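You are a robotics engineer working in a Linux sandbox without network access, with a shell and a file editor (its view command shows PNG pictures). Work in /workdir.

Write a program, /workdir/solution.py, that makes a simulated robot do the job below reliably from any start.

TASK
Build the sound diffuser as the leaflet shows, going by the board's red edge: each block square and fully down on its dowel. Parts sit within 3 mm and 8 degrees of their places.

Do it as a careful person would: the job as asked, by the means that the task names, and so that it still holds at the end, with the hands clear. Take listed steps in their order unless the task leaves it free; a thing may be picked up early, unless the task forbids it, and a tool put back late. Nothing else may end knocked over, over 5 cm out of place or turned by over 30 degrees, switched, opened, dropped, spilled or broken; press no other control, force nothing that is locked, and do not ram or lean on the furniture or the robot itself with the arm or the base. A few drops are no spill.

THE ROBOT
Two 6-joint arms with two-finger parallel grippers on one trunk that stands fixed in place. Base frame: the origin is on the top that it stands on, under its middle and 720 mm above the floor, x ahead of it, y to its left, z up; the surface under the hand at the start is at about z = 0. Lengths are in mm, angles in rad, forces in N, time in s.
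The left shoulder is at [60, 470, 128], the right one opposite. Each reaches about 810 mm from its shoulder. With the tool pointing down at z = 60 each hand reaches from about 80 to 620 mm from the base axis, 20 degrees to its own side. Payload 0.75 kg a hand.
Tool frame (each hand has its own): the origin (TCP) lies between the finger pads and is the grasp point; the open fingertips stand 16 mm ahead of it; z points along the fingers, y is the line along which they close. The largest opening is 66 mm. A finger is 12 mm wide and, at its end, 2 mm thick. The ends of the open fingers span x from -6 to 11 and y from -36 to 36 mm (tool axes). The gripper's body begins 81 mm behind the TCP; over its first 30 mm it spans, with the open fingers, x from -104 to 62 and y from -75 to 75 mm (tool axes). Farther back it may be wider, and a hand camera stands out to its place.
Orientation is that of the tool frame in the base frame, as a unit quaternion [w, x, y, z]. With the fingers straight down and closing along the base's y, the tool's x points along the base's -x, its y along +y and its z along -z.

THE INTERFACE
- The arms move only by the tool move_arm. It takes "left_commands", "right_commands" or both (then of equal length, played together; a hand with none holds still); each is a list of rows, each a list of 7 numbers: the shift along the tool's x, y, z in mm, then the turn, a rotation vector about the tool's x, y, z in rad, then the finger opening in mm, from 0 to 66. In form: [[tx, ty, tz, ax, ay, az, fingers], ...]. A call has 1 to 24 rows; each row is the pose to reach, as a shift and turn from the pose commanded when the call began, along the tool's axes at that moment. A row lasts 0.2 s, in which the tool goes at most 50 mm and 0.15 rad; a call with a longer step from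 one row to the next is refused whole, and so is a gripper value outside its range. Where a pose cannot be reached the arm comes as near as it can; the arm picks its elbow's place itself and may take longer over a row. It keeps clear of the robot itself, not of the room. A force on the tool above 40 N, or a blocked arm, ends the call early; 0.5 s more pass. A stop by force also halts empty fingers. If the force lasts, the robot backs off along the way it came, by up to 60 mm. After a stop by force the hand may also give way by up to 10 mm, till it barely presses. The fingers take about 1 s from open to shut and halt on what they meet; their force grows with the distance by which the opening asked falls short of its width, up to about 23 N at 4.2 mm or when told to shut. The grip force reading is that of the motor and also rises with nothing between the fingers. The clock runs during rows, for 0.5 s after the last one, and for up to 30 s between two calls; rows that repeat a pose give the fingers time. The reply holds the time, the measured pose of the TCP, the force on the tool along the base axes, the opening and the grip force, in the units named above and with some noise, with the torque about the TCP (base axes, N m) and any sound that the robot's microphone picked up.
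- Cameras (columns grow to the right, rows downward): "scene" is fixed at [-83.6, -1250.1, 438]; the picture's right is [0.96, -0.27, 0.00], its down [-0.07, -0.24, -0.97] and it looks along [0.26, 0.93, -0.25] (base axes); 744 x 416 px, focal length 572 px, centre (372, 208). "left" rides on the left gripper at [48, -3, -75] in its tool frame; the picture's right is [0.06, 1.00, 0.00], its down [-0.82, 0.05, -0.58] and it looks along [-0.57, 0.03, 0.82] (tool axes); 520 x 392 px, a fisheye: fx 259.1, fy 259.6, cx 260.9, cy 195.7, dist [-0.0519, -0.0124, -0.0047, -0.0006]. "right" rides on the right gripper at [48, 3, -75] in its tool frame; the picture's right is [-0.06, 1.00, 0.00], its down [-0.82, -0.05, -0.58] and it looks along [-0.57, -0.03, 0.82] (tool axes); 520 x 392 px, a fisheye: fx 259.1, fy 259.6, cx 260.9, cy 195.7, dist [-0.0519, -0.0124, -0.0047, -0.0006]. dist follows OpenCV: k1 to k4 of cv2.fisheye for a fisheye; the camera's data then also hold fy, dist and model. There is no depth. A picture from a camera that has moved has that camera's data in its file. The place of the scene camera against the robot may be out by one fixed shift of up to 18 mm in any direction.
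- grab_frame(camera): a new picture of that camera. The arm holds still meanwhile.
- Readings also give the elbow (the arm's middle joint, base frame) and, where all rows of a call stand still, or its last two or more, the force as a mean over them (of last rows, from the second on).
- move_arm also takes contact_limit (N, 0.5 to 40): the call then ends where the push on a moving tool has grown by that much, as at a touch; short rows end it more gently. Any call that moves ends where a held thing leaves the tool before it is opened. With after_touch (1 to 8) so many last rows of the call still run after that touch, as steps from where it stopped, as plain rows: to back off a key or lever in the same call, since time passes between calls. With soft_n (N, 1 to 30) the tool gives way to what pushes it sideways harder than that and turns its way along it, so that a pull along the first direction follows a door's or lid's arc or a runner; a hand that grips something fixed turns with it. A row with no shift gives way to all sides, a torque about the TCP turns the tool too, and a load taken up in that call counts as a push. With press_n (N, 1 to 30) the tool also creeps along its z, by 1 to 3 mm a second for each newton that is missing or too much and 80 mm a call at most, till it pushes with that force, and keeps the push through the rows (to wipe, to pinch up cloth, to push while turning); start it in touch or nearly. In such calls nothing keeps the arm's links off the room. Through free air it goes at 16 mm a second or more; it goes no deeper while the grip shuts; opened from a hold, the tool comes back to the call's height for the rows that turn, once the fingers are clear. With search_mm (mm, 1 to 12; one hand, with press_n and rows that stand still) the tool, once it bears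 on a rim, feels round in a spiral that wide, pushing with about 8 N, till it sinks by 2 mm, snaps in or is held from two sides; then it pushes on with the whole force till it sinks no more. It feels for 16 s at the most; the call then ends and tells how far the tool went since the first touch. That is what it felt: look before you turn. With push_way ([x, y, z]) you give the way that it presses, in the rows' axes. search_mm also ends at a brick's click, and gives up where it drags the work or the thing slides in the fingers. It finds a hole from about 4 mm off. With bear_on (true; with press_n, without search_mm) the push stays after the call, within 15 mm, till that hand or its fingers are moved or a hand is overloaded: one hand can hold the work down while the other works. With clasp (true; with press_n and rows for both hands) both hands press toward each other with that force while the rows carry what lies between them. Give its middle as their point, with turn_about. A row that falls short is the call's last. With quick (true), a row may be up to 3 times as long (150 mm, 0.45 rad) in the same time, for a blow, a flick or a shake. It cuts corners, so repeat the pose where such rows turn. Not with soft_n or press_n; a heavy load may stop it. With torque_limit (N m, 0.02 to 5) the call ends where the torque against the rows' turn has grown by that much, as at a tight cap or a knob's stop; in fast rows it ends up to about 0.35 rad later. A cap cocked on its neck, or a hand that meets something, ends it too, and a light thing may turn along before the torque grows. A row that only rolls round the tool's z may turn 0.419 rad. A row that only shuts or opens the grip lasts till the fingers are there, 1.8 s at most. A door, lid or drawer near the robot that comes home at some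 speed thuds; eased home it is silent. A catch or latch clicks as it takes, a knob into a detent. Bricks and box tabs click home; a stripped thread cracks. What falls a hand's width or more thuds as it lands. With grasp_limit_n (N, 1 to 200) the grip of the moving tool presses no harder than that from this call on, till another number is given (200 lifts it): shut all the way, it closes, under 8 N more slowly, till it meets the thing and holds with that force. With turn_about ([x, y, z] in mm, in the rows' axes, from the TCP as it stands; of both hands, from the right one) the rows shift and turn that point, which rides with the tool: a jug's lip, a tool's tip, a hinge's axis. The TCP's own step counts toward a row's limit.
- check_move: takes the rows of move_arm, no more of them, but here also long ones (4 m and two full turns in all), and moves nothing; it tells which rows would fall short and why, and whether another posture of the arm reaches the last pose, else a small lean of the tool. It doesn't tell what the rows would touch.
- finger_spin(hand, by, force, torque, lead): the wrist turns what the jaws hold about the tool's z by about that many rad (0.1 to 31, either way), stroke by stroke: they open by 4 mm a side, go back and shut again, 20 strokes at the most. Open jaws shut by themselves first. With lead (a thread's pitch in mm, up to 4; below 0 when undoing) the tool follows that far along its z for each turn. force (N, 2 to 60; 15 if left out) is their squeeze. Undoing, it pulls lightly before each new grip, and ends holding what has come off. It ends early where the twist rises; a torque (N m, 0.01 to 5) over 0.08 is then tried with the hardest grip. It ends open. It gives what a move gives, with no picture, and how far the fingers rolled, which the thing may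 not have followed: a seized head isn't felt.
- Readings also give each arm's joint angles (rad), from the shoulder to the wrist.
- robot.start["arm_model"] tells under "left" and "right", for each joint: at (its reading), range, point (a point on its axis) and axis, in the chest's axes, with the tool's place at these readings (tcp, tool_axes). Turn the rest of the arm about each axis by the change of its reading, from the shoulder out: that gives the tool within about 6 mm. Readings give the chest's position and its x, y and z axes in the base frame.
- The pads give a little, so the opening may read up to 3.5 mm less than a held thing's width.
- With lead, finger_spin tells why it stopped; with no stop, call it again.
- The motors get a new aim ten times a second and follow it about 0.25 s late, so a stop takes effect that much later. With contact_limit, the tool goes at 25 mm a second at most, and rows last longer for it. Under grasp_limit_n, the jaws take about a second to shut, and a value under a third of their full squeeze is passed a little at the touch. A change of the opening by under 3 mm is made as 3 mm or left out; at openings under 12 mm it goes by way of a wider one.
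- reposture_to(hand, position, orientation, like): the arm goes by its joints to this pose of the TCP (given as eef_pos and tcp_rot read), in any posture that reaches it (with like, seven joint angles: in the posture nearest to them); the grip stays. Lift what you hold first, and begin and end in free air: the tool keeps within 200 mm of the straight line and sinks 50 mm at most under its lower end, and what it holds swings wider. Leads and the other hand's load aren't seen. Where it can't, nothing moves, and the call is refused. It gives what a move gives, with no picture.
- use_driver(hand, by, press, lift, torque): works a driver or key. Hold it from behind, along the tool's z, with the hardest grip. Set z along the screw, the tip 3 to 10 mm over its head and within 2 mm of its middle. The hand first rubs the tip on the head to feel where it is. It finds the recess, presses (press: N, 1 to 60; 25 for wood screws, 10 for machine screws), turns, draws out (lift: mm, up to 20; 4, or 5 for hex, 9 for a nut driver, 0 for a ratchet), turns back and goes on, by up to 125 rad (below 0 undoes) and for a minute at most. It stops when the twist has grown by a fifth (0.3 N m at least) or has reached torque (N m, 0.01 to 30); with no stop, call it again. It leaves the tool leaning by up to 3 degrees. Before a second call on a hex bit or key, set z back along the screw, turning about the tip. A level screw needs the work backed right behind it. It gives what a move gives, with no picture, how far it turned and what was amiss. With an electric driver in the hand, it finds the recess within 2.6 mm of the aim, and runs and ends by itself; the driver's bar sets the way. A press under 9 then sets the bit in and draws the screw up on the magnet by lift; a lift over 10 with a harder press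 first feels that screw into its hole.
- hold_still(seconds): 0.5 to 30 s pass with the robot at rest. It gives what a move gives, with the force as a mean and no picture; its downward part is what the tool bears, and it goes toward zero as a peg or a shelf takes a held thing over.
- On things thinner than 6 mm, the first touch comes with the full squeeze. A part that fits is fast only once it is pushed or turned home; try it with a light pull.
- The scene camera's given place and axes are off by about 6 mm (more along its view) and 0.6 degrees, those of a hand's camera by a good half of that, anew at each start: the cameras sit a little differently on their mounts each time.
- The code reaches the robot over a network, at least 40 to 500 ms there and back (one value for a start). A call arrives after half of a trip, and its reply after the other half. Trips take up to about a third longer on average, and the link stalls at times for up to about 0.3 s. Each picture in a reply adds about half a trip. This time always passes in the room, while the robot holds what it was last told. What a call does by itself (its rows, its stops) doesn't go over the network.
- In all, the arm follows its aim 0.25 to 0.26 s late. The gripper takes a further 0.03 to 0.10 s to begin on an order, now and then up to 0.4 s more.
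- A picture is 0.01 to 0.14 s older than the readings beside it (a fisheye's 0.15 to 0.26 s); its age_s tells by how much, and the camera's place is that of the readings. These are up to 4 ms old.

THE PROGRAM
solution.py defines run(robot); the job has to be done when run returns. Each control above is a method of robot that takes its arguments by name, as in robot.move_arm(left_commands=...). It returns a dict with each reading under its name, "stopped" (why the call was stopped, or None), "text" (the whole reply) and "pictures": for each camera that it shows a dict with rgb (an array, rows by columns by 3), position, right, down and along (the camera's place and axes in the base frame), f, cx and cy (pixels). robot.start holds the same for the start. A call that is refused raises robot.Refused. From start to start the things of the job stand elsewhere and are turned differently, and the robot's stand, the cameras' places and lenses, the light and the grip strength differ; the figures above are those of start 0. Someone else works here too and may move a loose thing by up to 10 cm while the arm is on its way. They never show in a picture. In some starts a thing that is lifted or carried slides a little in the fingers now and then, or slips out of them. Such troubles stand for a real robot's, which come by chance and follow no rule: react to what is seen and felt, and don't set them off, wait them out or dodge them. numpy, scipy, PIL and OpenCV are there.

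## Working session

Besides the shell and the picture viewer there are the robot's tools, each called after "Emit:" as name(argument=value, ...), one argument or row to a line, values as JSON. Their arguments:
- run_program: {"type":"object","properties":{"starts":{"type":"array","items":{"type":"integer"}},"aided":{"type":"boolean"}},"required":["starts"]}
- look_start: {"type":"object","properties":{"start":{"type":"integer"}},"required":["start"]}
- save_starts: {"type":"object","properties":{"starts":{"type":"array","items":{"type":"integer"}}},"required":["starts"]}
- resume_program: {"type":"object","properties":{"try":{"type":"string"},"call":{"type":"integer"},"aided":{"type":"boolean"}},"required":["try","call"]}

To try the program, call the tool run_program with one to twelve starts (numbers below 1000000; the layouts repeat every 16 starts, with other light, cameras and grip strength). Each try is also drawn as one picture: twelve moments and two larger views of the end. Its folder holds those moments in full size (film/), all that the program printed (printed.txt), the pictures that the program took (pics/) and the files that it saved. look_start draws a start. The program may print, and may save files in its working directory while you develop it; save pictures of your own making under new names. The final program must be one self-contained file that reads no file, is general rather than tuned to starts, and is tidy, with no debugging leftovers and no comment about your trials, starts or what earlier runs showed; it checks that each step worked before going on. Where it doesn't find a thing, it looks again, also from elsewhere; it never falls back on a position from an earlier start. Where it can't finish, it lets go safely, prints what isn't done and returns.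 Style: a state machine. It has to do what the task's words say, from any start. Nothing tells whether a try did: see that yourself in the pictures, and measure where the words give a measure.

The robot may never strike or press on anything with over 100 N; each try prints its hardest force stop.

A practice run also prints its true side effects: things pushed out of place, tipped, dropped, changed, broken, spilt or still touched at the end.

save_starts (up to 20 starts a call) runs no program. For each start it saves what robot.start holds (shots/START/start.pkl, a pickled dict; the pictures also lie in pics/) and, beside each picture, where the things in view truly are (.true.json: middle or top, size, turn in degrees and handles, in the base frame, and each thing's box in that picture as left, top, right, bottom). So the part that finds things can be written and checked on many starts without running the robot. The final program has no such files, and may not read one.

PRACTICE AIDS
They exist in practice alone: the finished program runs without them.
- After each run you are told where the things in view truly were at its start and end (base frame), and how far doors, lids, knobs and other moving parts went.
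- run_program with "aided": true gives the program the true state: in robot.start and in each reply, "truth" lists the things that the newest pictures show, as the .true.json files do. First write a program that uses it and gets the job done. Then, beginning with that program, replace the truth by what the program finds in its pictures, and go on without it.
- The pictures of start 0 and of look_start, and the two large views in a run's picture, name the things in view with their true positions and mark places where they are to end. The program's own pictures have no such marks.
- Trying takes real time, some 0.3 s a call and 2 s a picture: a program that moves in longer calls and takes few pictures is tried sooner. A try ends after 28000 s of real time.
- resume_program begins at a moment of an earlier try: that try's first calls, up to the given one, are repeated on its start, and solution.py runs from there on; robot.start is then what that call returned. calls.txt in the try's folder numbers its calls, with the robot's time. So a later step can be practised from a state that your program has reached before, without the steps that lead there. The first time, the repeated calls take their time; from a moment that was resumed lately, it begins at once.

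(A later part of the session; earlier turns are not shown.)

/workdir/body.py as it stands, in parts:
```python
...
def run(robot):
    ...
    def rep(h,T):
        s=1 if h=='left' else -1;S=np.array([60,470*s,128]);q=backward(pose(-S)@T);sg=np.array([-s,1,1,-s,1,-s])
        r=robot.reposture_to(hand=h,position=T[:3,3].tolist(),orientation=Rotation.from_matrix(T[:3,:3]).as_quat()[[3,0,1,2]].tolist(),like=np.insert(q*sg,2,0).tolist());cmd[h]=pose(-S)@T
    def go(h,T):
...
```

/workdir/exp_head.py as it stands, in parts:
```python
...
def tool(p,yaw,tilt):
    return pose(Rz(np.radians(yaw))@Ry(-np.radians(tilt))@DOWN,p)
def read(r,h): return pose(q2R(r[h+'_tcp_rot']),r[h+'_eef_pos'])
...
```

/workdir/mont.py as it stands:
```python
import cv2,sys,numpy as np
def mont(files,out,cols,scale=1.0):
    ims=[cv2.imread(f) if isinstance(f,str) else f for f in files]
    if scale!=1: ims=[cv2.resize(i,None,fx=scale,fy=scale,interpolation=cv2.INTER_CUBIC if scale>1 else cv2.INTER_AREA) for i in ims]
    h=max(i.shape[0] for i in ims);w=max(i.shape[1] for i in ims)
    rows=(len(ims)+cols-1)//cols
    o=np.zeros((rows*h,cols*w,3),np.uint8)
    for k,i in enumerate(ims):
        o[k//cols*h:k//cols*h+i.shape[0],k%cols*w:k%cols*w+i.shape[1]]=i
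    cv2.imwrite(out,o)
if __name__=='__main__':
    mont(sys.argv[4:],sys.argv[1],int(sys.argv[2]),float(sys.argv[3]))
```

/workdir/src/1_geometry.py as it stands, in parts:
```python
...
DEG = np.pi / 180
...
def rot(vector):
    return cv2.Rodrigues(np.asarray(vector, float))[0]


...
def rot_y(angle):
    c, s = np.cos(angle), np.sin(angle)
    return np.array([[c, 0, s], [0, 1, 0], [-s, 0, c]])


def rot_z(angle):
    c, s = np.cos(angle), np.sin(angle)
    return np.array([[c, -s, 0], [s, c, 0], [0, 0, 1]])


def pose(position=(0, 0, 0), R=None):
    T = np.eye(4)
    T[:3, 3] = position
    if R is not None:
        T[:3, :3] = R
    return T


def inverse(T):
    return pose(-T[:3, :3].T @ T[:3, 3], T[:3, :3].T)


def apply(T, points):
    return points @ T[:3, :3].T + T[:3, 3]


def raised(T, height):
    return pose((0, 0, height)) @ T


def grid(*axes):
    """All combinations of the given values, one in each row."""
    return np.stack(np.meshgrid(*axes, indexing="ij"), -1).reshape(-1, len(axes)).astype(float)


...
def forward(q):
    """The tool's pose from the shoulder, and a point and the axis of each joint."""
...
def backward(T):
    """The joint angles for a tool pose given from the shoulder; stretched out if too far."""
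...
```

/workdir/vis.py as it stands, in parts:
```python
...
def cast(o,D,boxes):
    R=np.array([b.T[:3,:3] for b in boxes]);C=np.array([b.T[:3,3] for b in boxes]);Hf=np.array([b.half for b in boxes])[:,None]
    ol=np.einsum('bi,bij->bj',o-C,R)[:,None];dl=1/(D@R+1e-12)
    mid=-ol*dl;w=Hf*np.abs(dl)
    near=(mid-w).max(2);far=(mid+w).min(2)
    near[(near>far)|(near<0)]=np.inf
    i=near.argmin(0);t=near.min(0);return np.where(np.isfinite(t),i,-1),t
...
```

View /workdir/v/a.png

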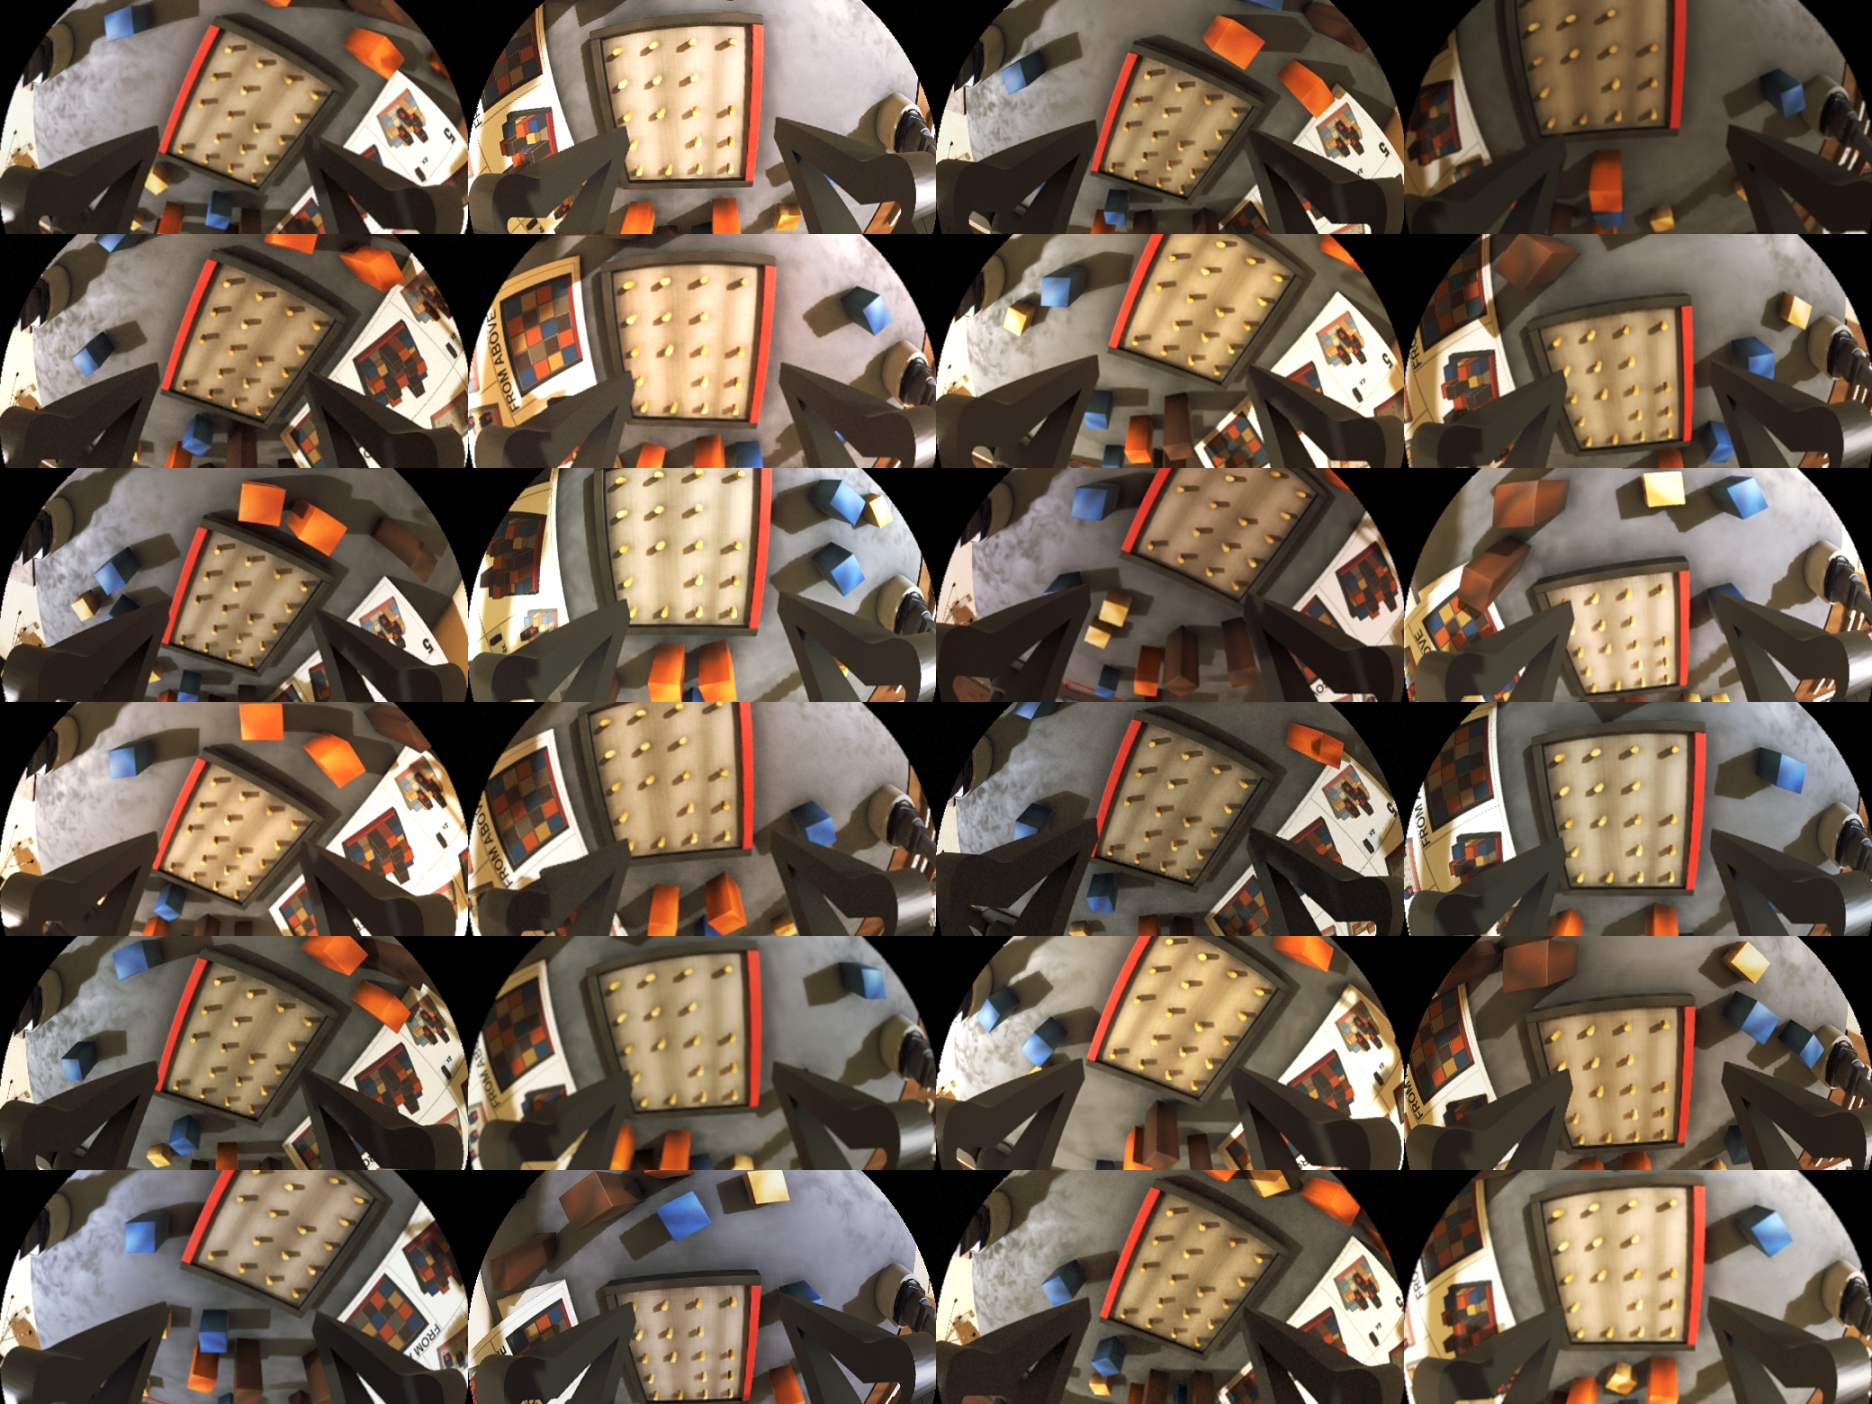

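```bash
cd /workdir && cat > src/2_frames.py <<'E'


# ---------------------------------------------------------------- the parts

YELLOW, BLUE, ORANGE, BROWN, RED, FLOOR, DOWEL, GREY, PAPER = range(9)
NAMES = {YELLOW: "yellow", BLUE: "blue", ORANGE: "orange", BROWN: "brown"}
HEIGHTS = {YELLOW: 30, BLUE: 55, ORANGE: 80, BROWN: 105}
SIDE, PITCH = 38, 40
CELLS = list(itertools.product(range(4), range(5)))  # rows from the red edge, columns from the left
FLOOR_TOP, RIM_TOP, RIM_WIDTH, INNER_X, INNER_Y = 17.8, 25.2, 11.5, 81.35, 101.1
DOWEL_LENGTH, DOWEL_RADIUS = 15.5, 3.85

Box = namedtuple("Box", "kind frame centre half")


def adjoint(T):
    """Takes a small shift and turn from the axes of T to those that T is given in."""
    A = np.zeros((6, 6))
    A[:3, :3] = A[3:, 3:] = T[:3, :3]
    A[:3, 3:] = np.cross(T[:3, 3], T[:3, :3].T).T
    return A


class Frame:
    """A pose that rides on a parent frame and is refined from pictures."""

    def __init__(self, local, parent=None):
        self.local, self.parent = local, parent

    def relative(self, q):
        return self.local

    def world(self, q=None):
        """The pose on the table; q stands in for the present joint readings."""
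        T = self.relative(q)
        return T if self.parent is None else self.parent.world(q) @ T

    def adjust(self, local, change):
        self.local = local @ pose(change[:3], rot(change[3:]))

    def twists(self, q):
        """How each of the six adjustments moves what rides on this frame."""
        return adjoint(self.world(q))


class Joints(Frame):
    """The six joints of an arm; local holds what their readings are off by."""

    def __init__(self, parent):
        super().__init__(np.zeros(6), parent)
        self.read = np.zeros(6)

    def angles(self, q):
        return (self.read if q is None else q) + self.local

    def relative(self, q):
        return forward(self.angles(q))[0]

    def adjust(self, local, change):
        self.local = local + change

    def twists(self, q):
        _, points, axes = forward(self.angles(q))
        return adjoint(self.parent.world()) @ np.c_[np.cross(points, axes), axes].T


class Block(Frame):
    """A block; its origin is the mouth of its hole."""

    def __init__(self, kind, local):
        super().__init__(local)
        self.kind, self.height = kind, HEIGHTS[kind]
        self.box = Box(kind, self, (0, 0, self.height / 2), (SIDE / 2, SIDE / 2, self.height / 2))


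class Board(Frame):
    """The board; its origin is under its middle and x points away from the red edge."""

    def boxes(self, cells):
        x, y, z = INNER_X + RIM_WIDTH / 2, INNER_Y + RIM_WIDTH / 2, RIM_TOP / 2
        boxes = [Box(FLOOR, self, (0, 0, FLOOR_TOP / 2), (INNER_X, INNER_Y, FLOOR_TOP / 2))]
        for sign, kind in ((-1, RED), (1, GREY)):
            boxes.append(Box(kind, self, (sign * x, 0, z), (RIM_WIDTH / 2, INNER_Y, z)))
            boxes.append(Box(GREY, self, (0, sign * y, z), (INNER_X + RIM_WIDTH, RIM_WIDTH / 2, z)))
        for cell in cells:
            boxes.append(Box(DOWEL, self, raised(self.seat(cell), DOWEL_LENGTH / 2)[:3, 3],
                             (DOWEL_RADIUS, DOWEL_RADIUS, DOWEL_LENGTH / 2)))
        return boxes

    @staticmethod
    def seat(cell):
        return pose(((cell[0] - 1.5) * PITCH, (2 - cell[1]) * PITCH, FLOOR_TOP))


class Solids:
    """Boxes at their present places, as arrays."""

    def __init__(self, boxes, q=None):
        poses = {frame: frame.world(q) for frame in {box.frame for box in boxes}}
        T = np.array([poses[box.frame] for box in boxes])
        self.R = T[:, :3, :3]
        self.centre = T[:, :3, 3] + np.einsum("bij,bj->bi", self.R, [box.centre for box in boxes])
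        self.half = np.array([box.half for box in boxes], float)
        self.kind = np.array([box.kind for box in boxes])

    def points(self, index, unit):
        """Points on the indexed boxes, from coordinates that run from -1 to 1."""
        return np.einsum("nij,nj->ni", self.R[index], unit * self.half[index]) + self.centre[index]

    def cast(self, origin, rays):
        """The kind of box that each ray meets first, and how far off. Dowels don't count."""
        solid = self.kind != DOWEL
        start = np.einsum("bi,bij->bj", origin - self.centre[solid], self.R[solid])[:, None]
        slowness = 1 / (rays @ self.R[solid] + 1e-12)
        middle, width = -start * slowness, self.half[solid, None] * np.abs(slowness)
        near, far = (middle - width).max(2), (middle + width).min(2)
        near[(near > far) | (near < 0)] = np.inf
        depth = near.min(0)
        return np.where(np.isfinite(depth), self.kind[solid][near.argmin(0)], GREY), depth

    def gaps(self, points):
        """The least distance from the points to each box; below zero inside."""
        out = np.abs((points - self.centre[:, None]) @ self.R) - self.half[:, None]
        return (np.linalg.norm(np.maximum(out, 0), axis=2) + np.minimum(out.max(2), 0)).min(1)
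E
cat > src/3_palette.py <<'E'


# ---------------------------------------------------------------- pictures

SWATCHES = {
    YELLOW: "fccd64 faeba0 be8c41 644420",
    BLUE: "475c89 1d2326 324b73 648cd2 28343e 28302a",
    ORANGE: "f98032 7e3414 c8501c faaa6e 501e0c",
    BROWN: "66412d 351f15 502e20 20120d 825a46",
    RED: "ff5643 c82d23 6e1912",
    FLOOR: "9f845c 60492d c8af87 826946 e6c8a0",
    DOWEL: "ffee80 deab4f 966928",
    GREY: "3b3327 7e796e 261f1b bebdbf 555048 14110f 646262",
    PAPER: "fafaf5",
}
E
cat > src/4_view.py <<'E'


def colour_features(rgb):
    logs = np.log(np.asarray(rgb, np.float32) + 12)
    return logs @ np.array([[1, 14, 0], [1, -14, 11], [1, 0, -11]], np.float32)


def colour_table():
    """For each of 64 x 64 x 64 colours, the chance that it is a surface of each kind."""
    levels = ((np.arange(64) + 0.5) / 4) ** 2
    features = colour_features(grid(levels, levels, levels))
    table = np.full((len(features), len(SWATCHES)), 1e-12, np.float32)
    for kind, swatches in SWATCHES.items():
        for swatch in swatches.split():
            distance = ((features - colour_features(list(bytes.fromhex(swatch)))) ** 2).sum(1)
            table[:, kind] += np.exp(-np.minimum(distance, 60))
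    return table / table.sum(1, keepdims=True)


COLOUR_TABLE = colour_table()
FINGER_OUTLINE = np.array([[10, 0, 16], [-3, 0, 16], [10, 3, 16], [30, 0, -47], [30, 24, -47],
                           [30, 30, -65], [30, 0, -65], [-23, 5, -59], [-23, 5, -76],
                           [12, 60, -74], [15, 45, -58], [-23, 40, -76]], float)
EDGE_MIDDLES = np.array([m for m in grid(*[(-1, 0, 1)] * 3) if np.abs(m).sum() == 2])
EDGE_AXES = 1 - np.abs(EDGE_MIDDLES)
BOX_OUTLINE = np.r_[EDGE_MIDDLES, grid(*[(-1, 1)] * 3)]


def colour_index(rgb):
    level = (4 * np.sqrt(np.clip(rgb, 0, 255))).astype(np.int32)
    return level[..., 0] * 4096 + level[..., 1] * 64 + level[..., 2]


class View:
    """A picture of a hand's fisheye camera, with the joint readings that go with it."""

    def __init__(self, picture, arm):
        self.arm = arm
        axes = np.array([picture["right"], picture["down"], picture["along"]]).T
        camera = pose(picture["position"], Rotation.from_matrix(axes).as_matrix())
        self.q = backward(inverse(arm.shoulder) @ camera @ inverse(arm.mount))
        self.focal = np.array([picture["f"], picture["fy"]])
        self.middle = np.array([picture["cx"], picture["cy"]])
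        self.distortion = np.r_[np.array(picture["dist"])[::-1], 1]
        self.raw = np.asarray(picture["rgb"])
        self.free = self.unhidden()
        self.develop(arm.white)
        self.place()

    def develop(self, white):
        self.rgb = (self.raw / white).astype(np.float32)
        self.index = colour_index(cv2.GaussianBlur(self.rgb, (0, 0), 0.8))

    def place(self):
        """Takes over the arm's latest calibration."""
        self.T = self.arm.camera.world(self.q)
        self.origin = self.T[:3, 3]

    def unhidden(self):
        """The pixels that are inside the lens's circle and not on a finger."""
        fingers = np.zeros(self.raw.shape[:2], np.uint8)
        share = np.linspace(0, 1, 7)[:, None, None, None]
        for sign in (1, -1):
            corners = (FINGER_OUTLINE + [0, self.arm.width / 2, 0]) * [1, sign, 1]
            points = (corners * share + corners[:, None] * (1 - share)).reshape(-1, 3)
            pixels = self.pixels(apply(inverse(self.arm.camera.local), points))
            cv2.fillConvexPoly(fingers, cv2.convexHull(pixels.astype(np.int32)), 1)
        lens = cv2.circle(np.zeros_like(fingers), self.middle.astype(int).tolist(), 255, 1, -1)
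        lens[[0, -1]] = lens[:, [0, -1]] = 0
        return lens > cv2.dilate(fingers, np.ones((7, 7), np.uint8))

    def pixels(self, points):
        radius = np.hypot(points[..., 0], points[..., 1]) + 1e-9
        angle = np.arctan2(radius, points[..., 2])
        bent = angle * np.polyval(self.distortion, np.minimum(angle, 1.3) ** 2)
        return points[..., :2] * (bent / radius)[..., None] * self.focal + self.middle

    def project(self, points):
        return self.pixels((points - self.origin) @ self.T[:3, :3])

    def rays(self, pixels):
        flat = (pixels - self.middle) / self.focal
        bent = np.linalg.norm(flat, axis=-1, keepdims=True) + 1e-9
        angles = np.linspace(0, 1.3, 300)
        angle = np.interp(bent, angles * np.polyval(self.distortion, angles ** 2), angles)
        return np.concatenate([flat * np.sin(angle) / bent, np.cos(angle)], -1) @ self.T[:3, :3].T

    def at(self, pixels):
        """Row and column indices for the pixels; outside the picture, those of its border."""
        whole = np.clip(pixels + 0.5, 0, np.array(self.free.shape[::-1]) - 1).astype(int)
        return whole[..., 1], whole[..., 0]

    def colours(self, pixels):
        return cv2.remap(self.rgb, pixels.astype(np.float32), None, cv2.INTER_LINEAR,
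                         borderMode=cv2.BORDER_REPLICATE)

    def silhouette(self, block):
        """A mask of the pixels that the block covers."""
        points = apply(block.world(self.q), BOX_OUTLINE * block.box.half + block.box.centre)
        hull = cv2.convexHull((self.project(points) * 16).astype(np.int32))
        mask = np.zeros(self.free.shape, np.uint8)
        ahead = ((points - self.origin) @ self.T[:3, 2]).min() > 0
        return cv2.fillConvexPoly(mask, hull, 1, shift=4) if ahead else mask


Edges = namedtuple("Edges", "box unit normal target weight")


def edge_samples(view, solids):
    """Points on the edges that face the camera: their box, place, direction and share."""
    eye = np.einsum("bi,bij->bj", view.origin - solids.centre, solids.R)
    facing = (eye[:, None] * EDGE_MIDDLES > solids.half[:, None]).any(2)
    sight = EDGE_MIDDLES * solids.half[:, None] - eye[:, None]
    span = np.linalg.norm(np.cross(sight, 2 * EDGE_AXES * solids.half[:, None]), axis=2)
    counts = np.minimum(span / (sight ** 2).sum(2) * view.focal[0] / 5, 50).astype(int)
    counts = (counts * facing * ~np.isin(solids.kind, (DOWEL, PAPER))[:, None]).ravel()
    edge = np.repeat(np.arange(len(counts)), counts)
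    along = (np.arange(len(edge)) - (np.cumsum(counts) - counts)[edge] + 1) / (counts[edge] + 1)
    unit = EDGE_MIDDLES[edge % 12] + EDGE_AXES[edge % 12] * (2 * along - 1)[:, None]

    dowels = np.flatnonzero(solids.kind == DOWEL)
    around = np.array([90, 90, -90, -90, 135, 180, -135]) * DEG
    angle = (np.arctan2(eye[dowels, 1], eye[dowels, 0])[:, None] + around).ravel()
    height = np.tile([0.3, -0.3, 0.3, -0.3, 0.75, 0.75, 0.75], len(dowels))
    return (np.r_[edge // 12, np.repeat(dowels, len(around))],
            np.r_[unit, np.c_[np.cos(angle), np.sin(angle), height]],
            np.r_[EDGE_AXES[edge % 12], np.c_[-np.sin(angle), np.cos(angle), 0 * height]],
            np.r_[1 / (1 + counts[edge] / 6), np.full(len(angle), 0.3)])


def find_edges(view, solids, reach):
    """Looks up to reach pixels across each expected edge for the expected change of colour."""
    box, unit, direction, share = edge_samples(view, solids)
    points = solids.points(box, unit)
    pixels = view.project(points)
    tangent = view.project(solids.points(box, unit + 0.01 * direction)) - pixels
    tangent /= np.linalg.norm(tangent, axis=1, keepdims=True) + 1e-12
    normal = tangent[:, ::-1] * [1, -1]
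    use = np.flatnonzero(view.free[view.at(pixels + 3 * normal)]
                         & view.free[view.at(pixels - 3 * normal)])

    across = np.array([-2.5, -0.6, 0, 0.6, 2.5])[:, None, None]
    rays = view.rays(pixels[use] + across * normal[use]).reshape(-1, 3)
    kinds, depth = (a.reshape(5, -1) for a in solids.cast(view.origin, rays))
    plain = ((depth[2] > np.linalg.norm(points[use] - view.origin, axis=1) - 1.5)
             & (kinds[0] == kinds[1]) & (kinds[3] == kinds[4]))
    dowel = solids.kind[box[use]] == DOWEL
    wider = view.project(solids.points(box[use], unit[use] * [1.2, 1.2, 1]))
    outward = ((wider - pixels[use]) * normal[use]).sum(1) > 0
    before = np.where(dowel & outward, DOWEL, kinds[1])
    after = np.where(dowel & ~outward, DOWEL, kinds[3])
    plain &= np.where(before == after, (before < RED) & (reach <= 3), ~dowel | (reach <= 6))
    use, before, after = use[plain], before[plain], after[plain]
    if not len(use):
        return None

    steps = np.arange(-reach - 4, reach + 5)
    line = pixels[use, None] + steps[:, None] * normal[use, None]
    colours = sum(view.colours(line + a * tangent[use, None]) for a in (-1.5, 0, 1.5)) / 3
    offset, quality = best_step(colours, before, after)
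    return Edges(box[use], unit[use], normal[use], pixels[use] + offset[:, None] * normal[use],
                 share[use] * np.clip((quality - 0.15) / 0.35, 0, 1))


def best_step(colours, before, after):
    """Where each line of colours turns from one kind to the other, and how clearly."""
    def shifted(a, by):
        return a[:, 4 + by:a.shape[1] - 4 + by]

    alike = np.eye(len(SWATCHES), dtype=np.float32)
    alike[YELLOW, DOWEL] = alike[DOWEL, YELLOW] = 1
    chances = COLOUR_TABLE[colour_index(colours)]
    first, second = (np.einsum("nsk,nk->ns", chances, alike[k]) for k in (before, after))
    leaning = (second - first) / (first + second + 0.02)
    turn = np.clip(sum(shifted(leaning, i) - shifted(leaning, -i) for i in (1, 2, 3)) / 6, 0, 1)
    turn[before == after] = 0.5
    slope = np.linalg.norm(np.roll(colours, -1, 1) - np.roll(colours, 1, 1), axis=2)
    left, centre, right = (shifted(slope, i) for i in (-1, 0, 1))
    contrast = centre / (shifted(colours, 0).mean(2) + 25)
    quality = turn * contrast / (contrast + 0.12) * (centre >= np.maximum(left, right))
    places = np.arange(quality.shape[1]) - quality.shape[1] // 2
    best = np.arange(len(quality)), (quality * (1 - 0.3 * (places / places[-1]) ** 2)).argmax(1)
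    fine = np.clip(0.5 * (left - right) / np.minimum(left - 2 * centre + right, -1e-6), -0.5, 0.5)
    return (places + fine)[best], quality[best]


class Filter:
    """An iterated Kalman filter over the frames, with six numbers for each."""

    def __init__(self):
        self.spans = {}
        self.cov = np.zeros((0, 0))

    def reset(self, frame, sigma, about=None):
        if frame not in self.spans:
            self.spans[frame] = slice(len(self.cov), len(self.cov) + 6)
            self.cov = np.pad(self.cov, (0, 6))
        self.cov[self.spans[frame]] = 0
        self.cov[:, self.spans[frame]] = 0
        self.loosen(frame, sigma, about)

    def loosen(self, frame, sigma, about=None):
        """Adds doubt (mm and degrees) along the frame's axes, or those of the pose about."""
        root = np.diag(np.multiply(sigma, frame.UNITS))
        if about is not None:
            root = adjoint(inverse(frame.world()) @ about) @ root
        self.cov[self.spans[frame], self.spans[frame]] += root @ root.T

    def motion(self, frame, q):
        """How all the numbers of the filter move this frame."""
        M = np.zeros((6, len(self.cov)))
        while frame is not None:
            if frame in self.spans:
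                M[:, self.spans[frame]] = frame.twists(q)
            frame = frame.parent
        return M

    def linearise(self, view, boxes, edges):
        """How far each edge is off in pixels, and how the filter's numbers change that."""
        points = Solids(boxes, view.q).points(edges.box, edges.unit)
        pixels = view.project(points)
        slope = np.stack([((view.project(points + 0.01 * axis) - pixels) * edges.normal).sum(1)
                          for axis in np.eye(3)], 1) * 100
        slope = np.c_[slope, np.cross(points, slope)]
        J = -slope @ self.motion(view.arm.camera, view.q)
        for frame in {boxes[i].frame for i in np.unique(edges.box)}:
            rows = np.array([box.frame is frame for box in boxes])[edges.box]
            J[rows] += slope[rows] @ self.motion(frame, view.q)
        return ((edges.target - pixels) * edges.normal).sum(1), J

    def update(self, view, boxes, reaches):
        """Fits the frames to the edges in the picture, over shorter and shorter reaches.

        Returns, for each frame, how many of its edge points fit and how many were expected.
        """
        start = {frame: frame.local for frame in self.spans}
        change, cov = np.zeros(len(self.cov)), self.cov
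        view.place()
        for reach in reaches:
            edges = find_edges(view, Solids(boxes, view.q), reach)
            if edges is None:
                return Counter(), Counter()
            off, J = self.linearise(view, boxes, edges)
            wanted = off + J @ change
            for scale in (reach / 2, reach / 3):
                weight = edges.weight / (1 + (off / scale) ** 2) ** 2 / 0.3
                cov = np.linalg.solve(np.eye(len(cov)) + self.cov @ (J.T * weight @ J), self.cov)
                change = cov @ (J.T @ (weight * wanted))
                off = wanted - J @ change
            for frame, span in self.spans.items():
                frame.adjust(start[frame], change[span])
            view.place()
        self.cov = (cov + cov.T) / 2
        fits = (np.abs(off) < 1) & (edges.weight > 0)
        return (Counter(boxes[i].frame for i in edges.box[fits]),
                Counter(boxes[i].frame for i in edges.box))
E
python3 - <<'E'
s=open('/workdir/src/2_frames.py').read()
s=s.replace('''refined from pictures."""

    def __init__(self, local, parent=None)''','''refined from pictures."""

    UNITS = [1, 1, 1, DEG, DEG, DEG]

    def __init__(self, local, parent=None)''').replace('''are off by."""

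''','''are off by."""

    UNITS = [DEG] * 6

''')
open('/workdir/src/2_frames.py','w').write(s)
E
cat > src/5_arm.py <<'E'


# ---------------------------------------------------------------- the arms

class Arm:
    def __init__(self, robot, hand):
        self.robot, self.hand = robot, hand
        self.side = 1 if hand == "left" else -1
        self.shoulder = pose((60, 470 * self.side, 128))
        self.mount = pose((47.9, -2.88 * self.side, -74.9), rot_z(-0.06 * self.side)
                          @ rot_y(-np.arctan2(0.575, 0.8182)) @ rot_z(np.pi / 2))
        self.base = Frame(self.shoulder)
        self.joints = Joints(self.base)
        self.tool = Frame(pose(), self.joints)
        self.camera = Frame(self.mount, self.tool)
        self.white = np.ones(3)
        self.width = 66
E
cat > lab.py <<'E'
import glob,pickle,time,sys
for f in sorted(glob.glob('/workdir/src/*.py')): exec(compile(open(f).read(),f,'exec'))
from mont import mont
np.set_printoptions(precision=2,suppress=True,linewidth=200)
COL=np.array([(0,230,255),(255,80,0),(0,120,255),(30,50,120),(0,0,255),(130,180,200),(0,255,150),(90,90,90),(255,255,255)],np.float32)
def classes(v): return (COLOUR_TABLE[v.index]@COL).astype(np.uint8)
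def draw(v,boxes,sc=2,reach=2):
    im=np.clip(v.rgb[...,::-1],0,255).astype(np.uint8).copy();im[~v.free]=im[~v.free]*.7+[40,0,0]
    im=cv2.resize(im,None,fx=sc,fy=sc,interpolation=cv2.INTER_CUBIC)
    S=Solids(boxes,v.q);E=find_edges(v,S,reach)
    if E is not None:
      for a,b,w,n in zip(v.project(S.points(E.box,E.unit)),E.target,E.weight,E.normal):
        e=(b-a)@n
        cv2.circle(im,tuple(((a+.5)*sc*16-8).astype(int).tolist()),18,(0,0,255) if w<.01 else (0,255,0) if abs(e)<1 else (255,0,255),-1,cv2.LINE_AA,4)
    return im
def xyy(T): return np.r_[T[:2,3],np.arctan2(T[1,0],T[0,0])/DEG]
def truthblocks(th):
    K={v:k for k,v in HEIGHTS.items()}
    return [Block(K[int(t['size'][2])],pose([*t['centre'][:2],0],rot_z(t['yaw']*DEG))) for t in th]
E
cat > t13.py <<'E'
from lab import *
def white(views):
    px=np.concatenate([v.raw[:150:3,::3][v.free[:150:3,::3]] for v in views]).astype(float)+1
    k=(px.max(1)<235)&(px.min(1)>70)&(px.min(1)>.72*px.max(1));w=np.median(px[k]/px[k].mean(1)[:,None],0);return w
def locate(v):
    xs,ys=np.arange(60,640,4),np.arange(-380,380,4);G=grid(xs,ys,[22]);at=v.at(v.project(G))
    P=((COLOUR_TABLE[v.index[at]][:,[RED,FLOOR]]-.3)*v.free[at][:,None]).reshape(len(xs),len(ys),2).astype(np.float32)
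    t=np.arange(-144,145,4);best=(-1e9,)
    for yaw in np.arange(0,360,4)*DEG:
        x,y,_=(grid(t,t,[0])@rot_z(yaw)).T;ins=abs(y)<INNER_Y
        T=np.c_[8*ins*(abs(x+INNER_X+RIM_WIDTH/2)<RIM_WIDTH*.7),ins*(abs(x)<INNER_X)].reshape(len(t),len(t),2).astype(np.float32)
        _,sc,_,(j,i)=cv2.minMaxLoc(cv2.matchTemplate(P,T,cv2.TM_CCORR));best=max(best,(sc/T.sum(),xs[i]+144,ys[j]+144,yaw))
    return pose((best[1],best[2],0),rot_z(best[3])),best[0]
def prior(F,a):
    F.reset(a.base,[5,5,2,.4,.4,1.2]);F.reset(a.joints,[0,.5,.5,4,1.5,4]);F.reset(a.camera,[3,3,3,.4,.4,.4]);F.reset(a.tool,[0]*6)
JIT=[.3,.3,.3,.07,.07,.07]
out={}
for f in sorted(glob.glob('runs/008_*/log.pkl')):
    t0=time.time();st,log=pickle.load(open(f,'rb'));arms={h:Arm(None,h) for h in('left','right')}
    V=[View(e[4]['pictures'][e[0]],arms[e[0]]) for e in log];F=Filter();bd=Board(pose());F.reset(bd,[50,50,0,0,0,20]);s=''
    for h,a in arms.items():
        prior(F,a);vs=[v for v in V if v.arm is a];a.white=white(vs)
        for v in vs: v.develop(a.white)
        T,sc=locate(vs[0]);s+=' | %.2f'%sc
        b2=Board(T);F2=Filter();prior(F2,a);F2.reset(b2,[50,50,0,0,0,20])
        for k in (0,1,2,12,3,5):
            a.tool.local=pose();F2.reset(a.tool,JIT);g,n=F2.update(vs[k],b2.boxes(CELLS),(16,12,8,5,3,2));s+=' %.2f'%(g[b2]/(n[b2]+1))
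        a.b=b2.local
    m=(xyy(arms['left'].b)+xyy(arms['right'].b))/2;s+=str(xyy(arms['left'].b)-xyy(arms['right'].b));bd.local=pose([*m[:2],0],rot_z(m[2]*DEG))
    for a in arms.values(): a.base.local=bd.local@inverse(a.b)@a.base.local
    B=truthblocks(st['truth'])
    for b in B: F.reset(b,[6,6,0,0,0,3])
    boxes=bd.boxes([c for c in CELLS if c not in((0,3),(2,1))])+[b.box for b in B]
    for rs in((12,8,5,3,2),(4,2)):
      for k in (0,1,2,12,3,5,4,11,10,9,6,8,7):
        for v in (V[k],V[13+k]):
            v.arm.tool.local=pose();F.reset(v.arm.tool,JIT)
            for b in B: F.loosen(b,[.3,.3,0,0,0,.5])
            g,n=F.update(v,boxes,rs);v.good=sum(g.values())/(sum(n.values())+1)
    print(f[-10:-8],s,xyy(bd.local),min(v.good for v in V).__round__(2),round(time.time()-t0),arms['left'].white,arms['right'].white)
    for v in V: v.rgb=v.index=None
    out[f[-10:-8]]=(V,bd,B)
pickle.dump(out,open('cal3.pkl','wb'))
E
OMP_NUM_THREADS=1 python3 t13.py
```

```text
Traceback (most recent call last):
  File "/workdir/t13.py", line 40, in <module>
    print(f[-10:-8],s,xyy(bd.local),min(v.good for v in V).__round__(2),round(time.time()-t0),arms['left'].white,arms['right'].white)
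                                    ~~~^^^^^^^^^^^^^^^^^^^
  File "/workdir/t13.py", line 40, in <genexpr>
    print(f[-10:-8],s,xyy(bd.local),min(v.good for v in V).__round__(2),round(time.time()-t0),arms['left'].white,arms['right'].white)
                                        ^^^^^^
AttributeError: 'View' object has no attribute 'good'
```

```bash
cd /workdir && sed -i 's/V\[13+k\]/V[14+k]/; s/10,9,6,8,7)/10,9,13,6,8,7)/' t13.py && OMP_NUM_THREADS=1 python3 t13.py
```

```text
17  | 0.34 0.77 0.65 0.74 0.80 0.67 0.39 | 0.33 0.80 0.69 0.87 0.85 0.81 0.86[-22.13   4.53  -0.03] [346.96  -0.28  -0.2 ] 0.59 4 [1.1  1.   0.91] [1.07 0.99 0.95]
18  | 0.37 0.65 0.49 0.82 0.72 0.40 0.53 | 0.26 0.43 0.40 0.22 0.23 0.11 0.33[-24.09  -9.84  -0.29] [348.6  -49.88  -0.2 ] 0.42 4 [1.1  1.01 0.88] [1.12 1.02 0.86]
19  | 0.44 0.64 0.54 0.82 0.80 0.41 0.45 | 0.32 0.78 0.68 0.84 0.83 0.66 0.74[-3.26  9.95  0.49] [347.64  -0.23   0.13] 0.26 4 [1.1 1.  0.9] [1.12 0.98 0.89]
20  | 0.41 0.85 0.73 0.87 0.83 0.75 0.49 | 0.42 0.76 0.60 0.75 0.74 0.50 0.62[10.77  1.98 -0.51] [348.06  49.73  -0.03] 0.61 4 [1.1  1.01 0.88] [1.09 1.01 0.9 ]
21  | 0.36 0.68 0.57 0.74 0.74 0.51 0.46 | 0.38 0.70 0.73 0.80 0.72 0.46 0.67[-0.74  0.01 -0.59] [347.06 -50.15   0.01] 0.57 4 [1.08 1.   0.92] [1.03 1.01 0.95]
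22  | 0.33 0.48 0.45 0.67 0.72 0.34 0.40 | 0.33 0.82 0.83 0.87 0.77 0.86 0.71[  1.62 -14.7   -2.26] [346.51 100.18  -0.04] 0.56 4 [1.09 0.98 0.93] [1.05 0.99 0.96]
24  | 0.31 0.79 0.66 0.85 0.81 0.54 0.59 | 0.41 0.72 0.65 0.80 0.73 0.53 0.71[-10.17  -0.97  -0.33] [347.45 -50.43  -0.06] 0.55 4 [1.12 1.   0.88] [1.08 1.   0.92]
25  | 0.31 0.43 0.39 0.62 0.52 0.27 0.38 | 0.45 0.78 0.55 0.83 0.82 0.51 0.75[ 0.86 15.84  1.52] [348.45  -0.79   0.08] 0.6 4 [1.07 1.01 0.92] [1.02 1.01 0.97]
26  | 0.34 0.50 0.43 0.71 0.51 0.37 0.34 | 0.43 0.76 0.60 0.81 0.77 0.56 0.66[ 7.52 13.4   2.05] [349.71   0.08   0.2 ] 0.59 4 [1.06 1.02 0.92] [1.04 1.02 0.94]
27  | 0.40 0.66 0.52 0.79 0.68 0.50 0.35 | 0.38 0.80 0.58 0.69 0.77 0.34 0.54[11.19  5.24  1.15] [348.63  50.27   0.19] 0.57 4 [1.11 1.02 0.87] [1.11 1.01 0.88]
29  | 0.31 0.55 0.45 0.65 0.72 0.52 0.35 | 0.38 0.81 0.74 0.92 0.78 0.90 0.81[ 1.2  -0.39  0.19] [348.37 100.41  -0.04] 0.51 4 [1.01 0.99 0.99] [0.99 0.97 1.04]
30  | 0.44 0.54 0.46 0.80 0.76 0.45 0.40 | 0.36 0.76 0.72 0.78 0.77 0.69 0.76[-22.87  -1.05  -0.48] [348.44  -0.79  -0.23] 0.66 4 [1.1  1.02 0.88] [1.07 1.01 0.91]
```

```bash
cd /workdir && cat >> lab.py <<'E'
def labelled(v,boxes,n=150,rng=np.random.default_rng(0)):
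    """raw colours and their kinds"""
    S=Solids(boxes,v.q);U=grid(np.arange(0,392,2),np.arange(0,520,2))[:,::-1];D=v.rays(U);k,d=S.cast(v.origin,D)
    X=v.origin+D*(-v.origin[2]/np.minimum(D[:,2:],-1e-3))
    k=np.where(np.isfinite(d)|((X[:,0]>110)&(X[:,0]<450)&(abs(X[:,1])<400)),k,20).reshape(196,260).astype(np.uint8);k[k==PAPER]=20
    k[~v.free[::2,::2]]=20;K=np.ones((5,5),np.uint8);k[cv2.erode(k,K)!=cv2.dilate(k,K)]=20;k=k.ravel()
    im=cv2.GaussianBlur(v.raw.astype(np.float32),(0,0),.8);out=[]
    dw=S.centre[S.kind==DOWEL]
    if len(dw):
        near=np.linalg.norm(np.cross(D[k==FLOOR,None],dw-v.origin),axis=2).min(1)<11;k[np.flatnonzero(k==FLOOR)[near]]=20
        P=np.r_[dw+[0,0,1],dw+[0,0,5]];dd=np.linalg.norm(P-v.origin,axis=1);at=v.at(v.project(P));ok=v.free[at]&(dd<260)
        for o in((4,0,0),(-4,0,0),(0,4,0),(0,-4,0)): ok&=S.cast(v.origin,(P+o-v.origin)/dd[:,None])[1]>dd
        out.append(np.c_[im[at][ok],np.full(ok.sum(),DOWEL)])
    for c in range(8):
        i=np.flatnonzero(k==c)
        if len(i): i=rng.choice(i,min(len(i),int(np.sqrt(len(i))*2)),replace=False);out.append(np.c_[im[::2,::2].reshape(-1,3)[i],np.full(len(i),c)])
    return np.concatenate(out) if out else np.zeros((0,4))
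E
cat > t14.py <<'E'
from lab import *
import lab,__main__,vis
D={}
for s,(V,bd,B) in pickle.load(open('cal3.pkl','rb')).items():
    boxes=bd.boxes([c for c in CELLS if c not in((0,3),(2,1))])+[b.box for b in B]
    for v in V:
        if v.good>.5: D.setdefault((s,v.arm.hand),[]).append(labelled(v,boxes))
out,sc=pickle.load(open('cal2.pkl','rb'))
for s in sc:
    st,log=pickle.load(open(f'runs/004_start{s}/log.pkl','rb'));boxes=[Box(b.kind,Frame(b.T),(0,0,0),b.half) for b in sc[s]]
    for (ss,i),(h,T0,T) in out.items():
        if ss!=s: continue
        a=Arm(None,h);v=View(log[i][3]['pictures'][h],a);v.T=T@a.mount;v.origin=v.T[:3,3];D.setdefault((s,h),[]).append(labelled(v,boxes))
D={k:np.concatenate(v) for k,v in D.items()};pickle.dump(D,open('lab1.pkl','wb'))
for k,d in D.items():
    l=np.log(d[:,:3]+12);c=np.c_[l[:,0]-l[:,1],l[:,1]-l[:,2]]
    print(k,len(d),*[np.median(c[(d[:,3]==j)&(d[:,:3].max(1)>70)&(d[:,0]<245)],0) for j in (FLOOR,GREY,BLUE,BROWN,YELLOW)])
A=np.concatenate(list(D.values()));l=np.log(A[:,:3]+12);im=np.zeros((600,1500,3),np.uint8)
for i in np.random.permutation(len(A))[:150000]:
    a,b,c=l[i];col=COL[int(A[i,3])]
    for x,y in(((a-b)*270+150,450-(b-c)*350),((a-b)*270+650,590-((a+b+c)/3-2.7)*200),((b-c)*300+1170,590-((a+b+c)/3-2.7)*200)): im[int(np.clip(y,0,599)),int(np.clip(x,0,1499))]=col
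cv2.imwrite('v/a.png',im)
E
OMP_NUM_THREADS=1 python3 t14.py | head -30
```

```text
('17', 'left') 4829 [0.14 0.23] [0.09 0.1 ] [-0.26 -0.34] [0.41 0.32] [0.38 0.76]
('17', 'right') 4885 [0.16 0.25] [0.08 0.07] [-0.31 -0.39] [0.45 0.36] [0.34 0.64]
('18', 'left') 4797 [0.17 0.33] [0.08 0.14] [-0.26 -0.3 ] [0.36 0.31] [0.18 0.61]
('18', 'right') 4972 [0.23 0.38] [0.1  0.18] [-0.24 -0.3 ] [0.39 0.33] [0.28 0.69]
('19', 'left') 4824 [0.18 0.31] [0.1  0.13] [-0.23 -0.32] [0.33 0.27] [0.33 0.55]
('19', 'right') 4689 [0.24 0.32] [0.13 0.11] [-0.25 -0.37] [0.41 0.29] [0.38 0.55]
('20', 'left') 4898 [0.19 0.36] [0.1  0.18] [-0.23 -0.28] [0.38 0.34] [0.36 0.6 ]
('20', 'right') 4916 [0.19 0.35] [0.07 0.12] [-0.31 -0.37] [0.41 0.36] [0.18 0.54]
('21', 'left') 4747 [0.15 0.24] [0.07 0.07] [-0.27 -0.37] [0.33 0.32] [0.3  0.56]
('21', 'right') 4856 [0.12 0.26] [0.02 0.07] [-0.34 -0.4 ] [0.33 0.31] [0.29 0.59]
('22', 'left') 5067 [0.22 0.27] [0.1  0.08] [-0.22 -0.37] [0.41 0.29] [0.25 0.58]
('22', 'right') 4907 [0.15 0.26] [0.05 0.05] [-0.33 -0.38] [0.41 0.34] [0.2  0.56]
('24', 'left') 4720 [0.19 0.31] [0.12 0.15] [-0.23 -0.3 ] [0.41 0.32] [0.37 0.68]
('24', 'right') 4911 [0.18 0.31] [0.08 0.09] [-0.29 -0.39] [0.39 0.33] [0.39 0.76]
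('25', 'left') 4613 [0.15 0.27] [0.05 0.08] [-0.26 -0.34] [0.28 0.31] [0.3  0.52]
('25', 'right') 4854 [0.12 0.25] [0.01 0.04] [-0.33 -0.43] [0.31 0.26] [0.28 0.55]
('26', 'left') 4779 [0.13 0.27] [0.03 0.09] [-0.3  -0.35] [0.36 0.31] [0.22 0.62]
('26', 'right') 4867 [0.14 0.3 ] [0.02 0.08] [-0.32 -0.39] [0.37 0.35] [0.19 0.62]
('27', 'left') 4838 [0.15 0.33] [0.08 0.15] [-0.25 -0.29] [0.37 0.3 ] [0.33 0.55]
('27', 'right') 5011 [0.2  0.36] [0.09 0.15] [-0.29 -0.34] [0.4  0.33] [0.14 0.57]
('29', 'left') 4955 [0.1  0.15] [ 0.   -0.05] [-0.32 -0.44] [0.36 0.28] [0.29 0.51]
('29', 'right') 4792 [0.12 0.15] [ 0.02 -0.06] [-0.35 -0.49] [0.37 0.29] [0.14 0.48]
('30', 'left') 4949 [0.17 0.34] [0.07 0.15] [-0.27 -0.29] [0.4  0.34] [0.39 0.72]
('30', 'right') 4917 [0.14 0.3 ] [0.05 0.11] [-0.32 -0.36] [0.42 0.37] [0.24 0.64]
(0, 'left') 21371 [0.13 0.31] [0.05 0.13] [-0.31 -0.35] [0.39 0.33] [0.34 0.71]
(0, 'right') 21913 [0.15 0.33] [0.07 0.13] [-0.29 -0.35] [0.41 0.36] [0.21 0.55]
(2, 'left') 21155 [0.17 0.31] [0.09 0.12] [-0.26 -0.35] [0.39 0.31] [0.18 0.66]
(2, 'right') 21869 [0.19 0.31] [0.12 0.13] [-0.26 -0.36] [0.4  0.32] [0.37 0.6 ]
(7, 'left') 22260 [0.19 0.32] [0.09 0.12] [-0.23 -0.31] [0.37 0.3 ] [0.35 0.65]
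(7, 'right') 20517 [0.22 0.34] [0.12 0.14] [-0.24 -0.33] [0.43 0.35] [0.38 0.64]
```

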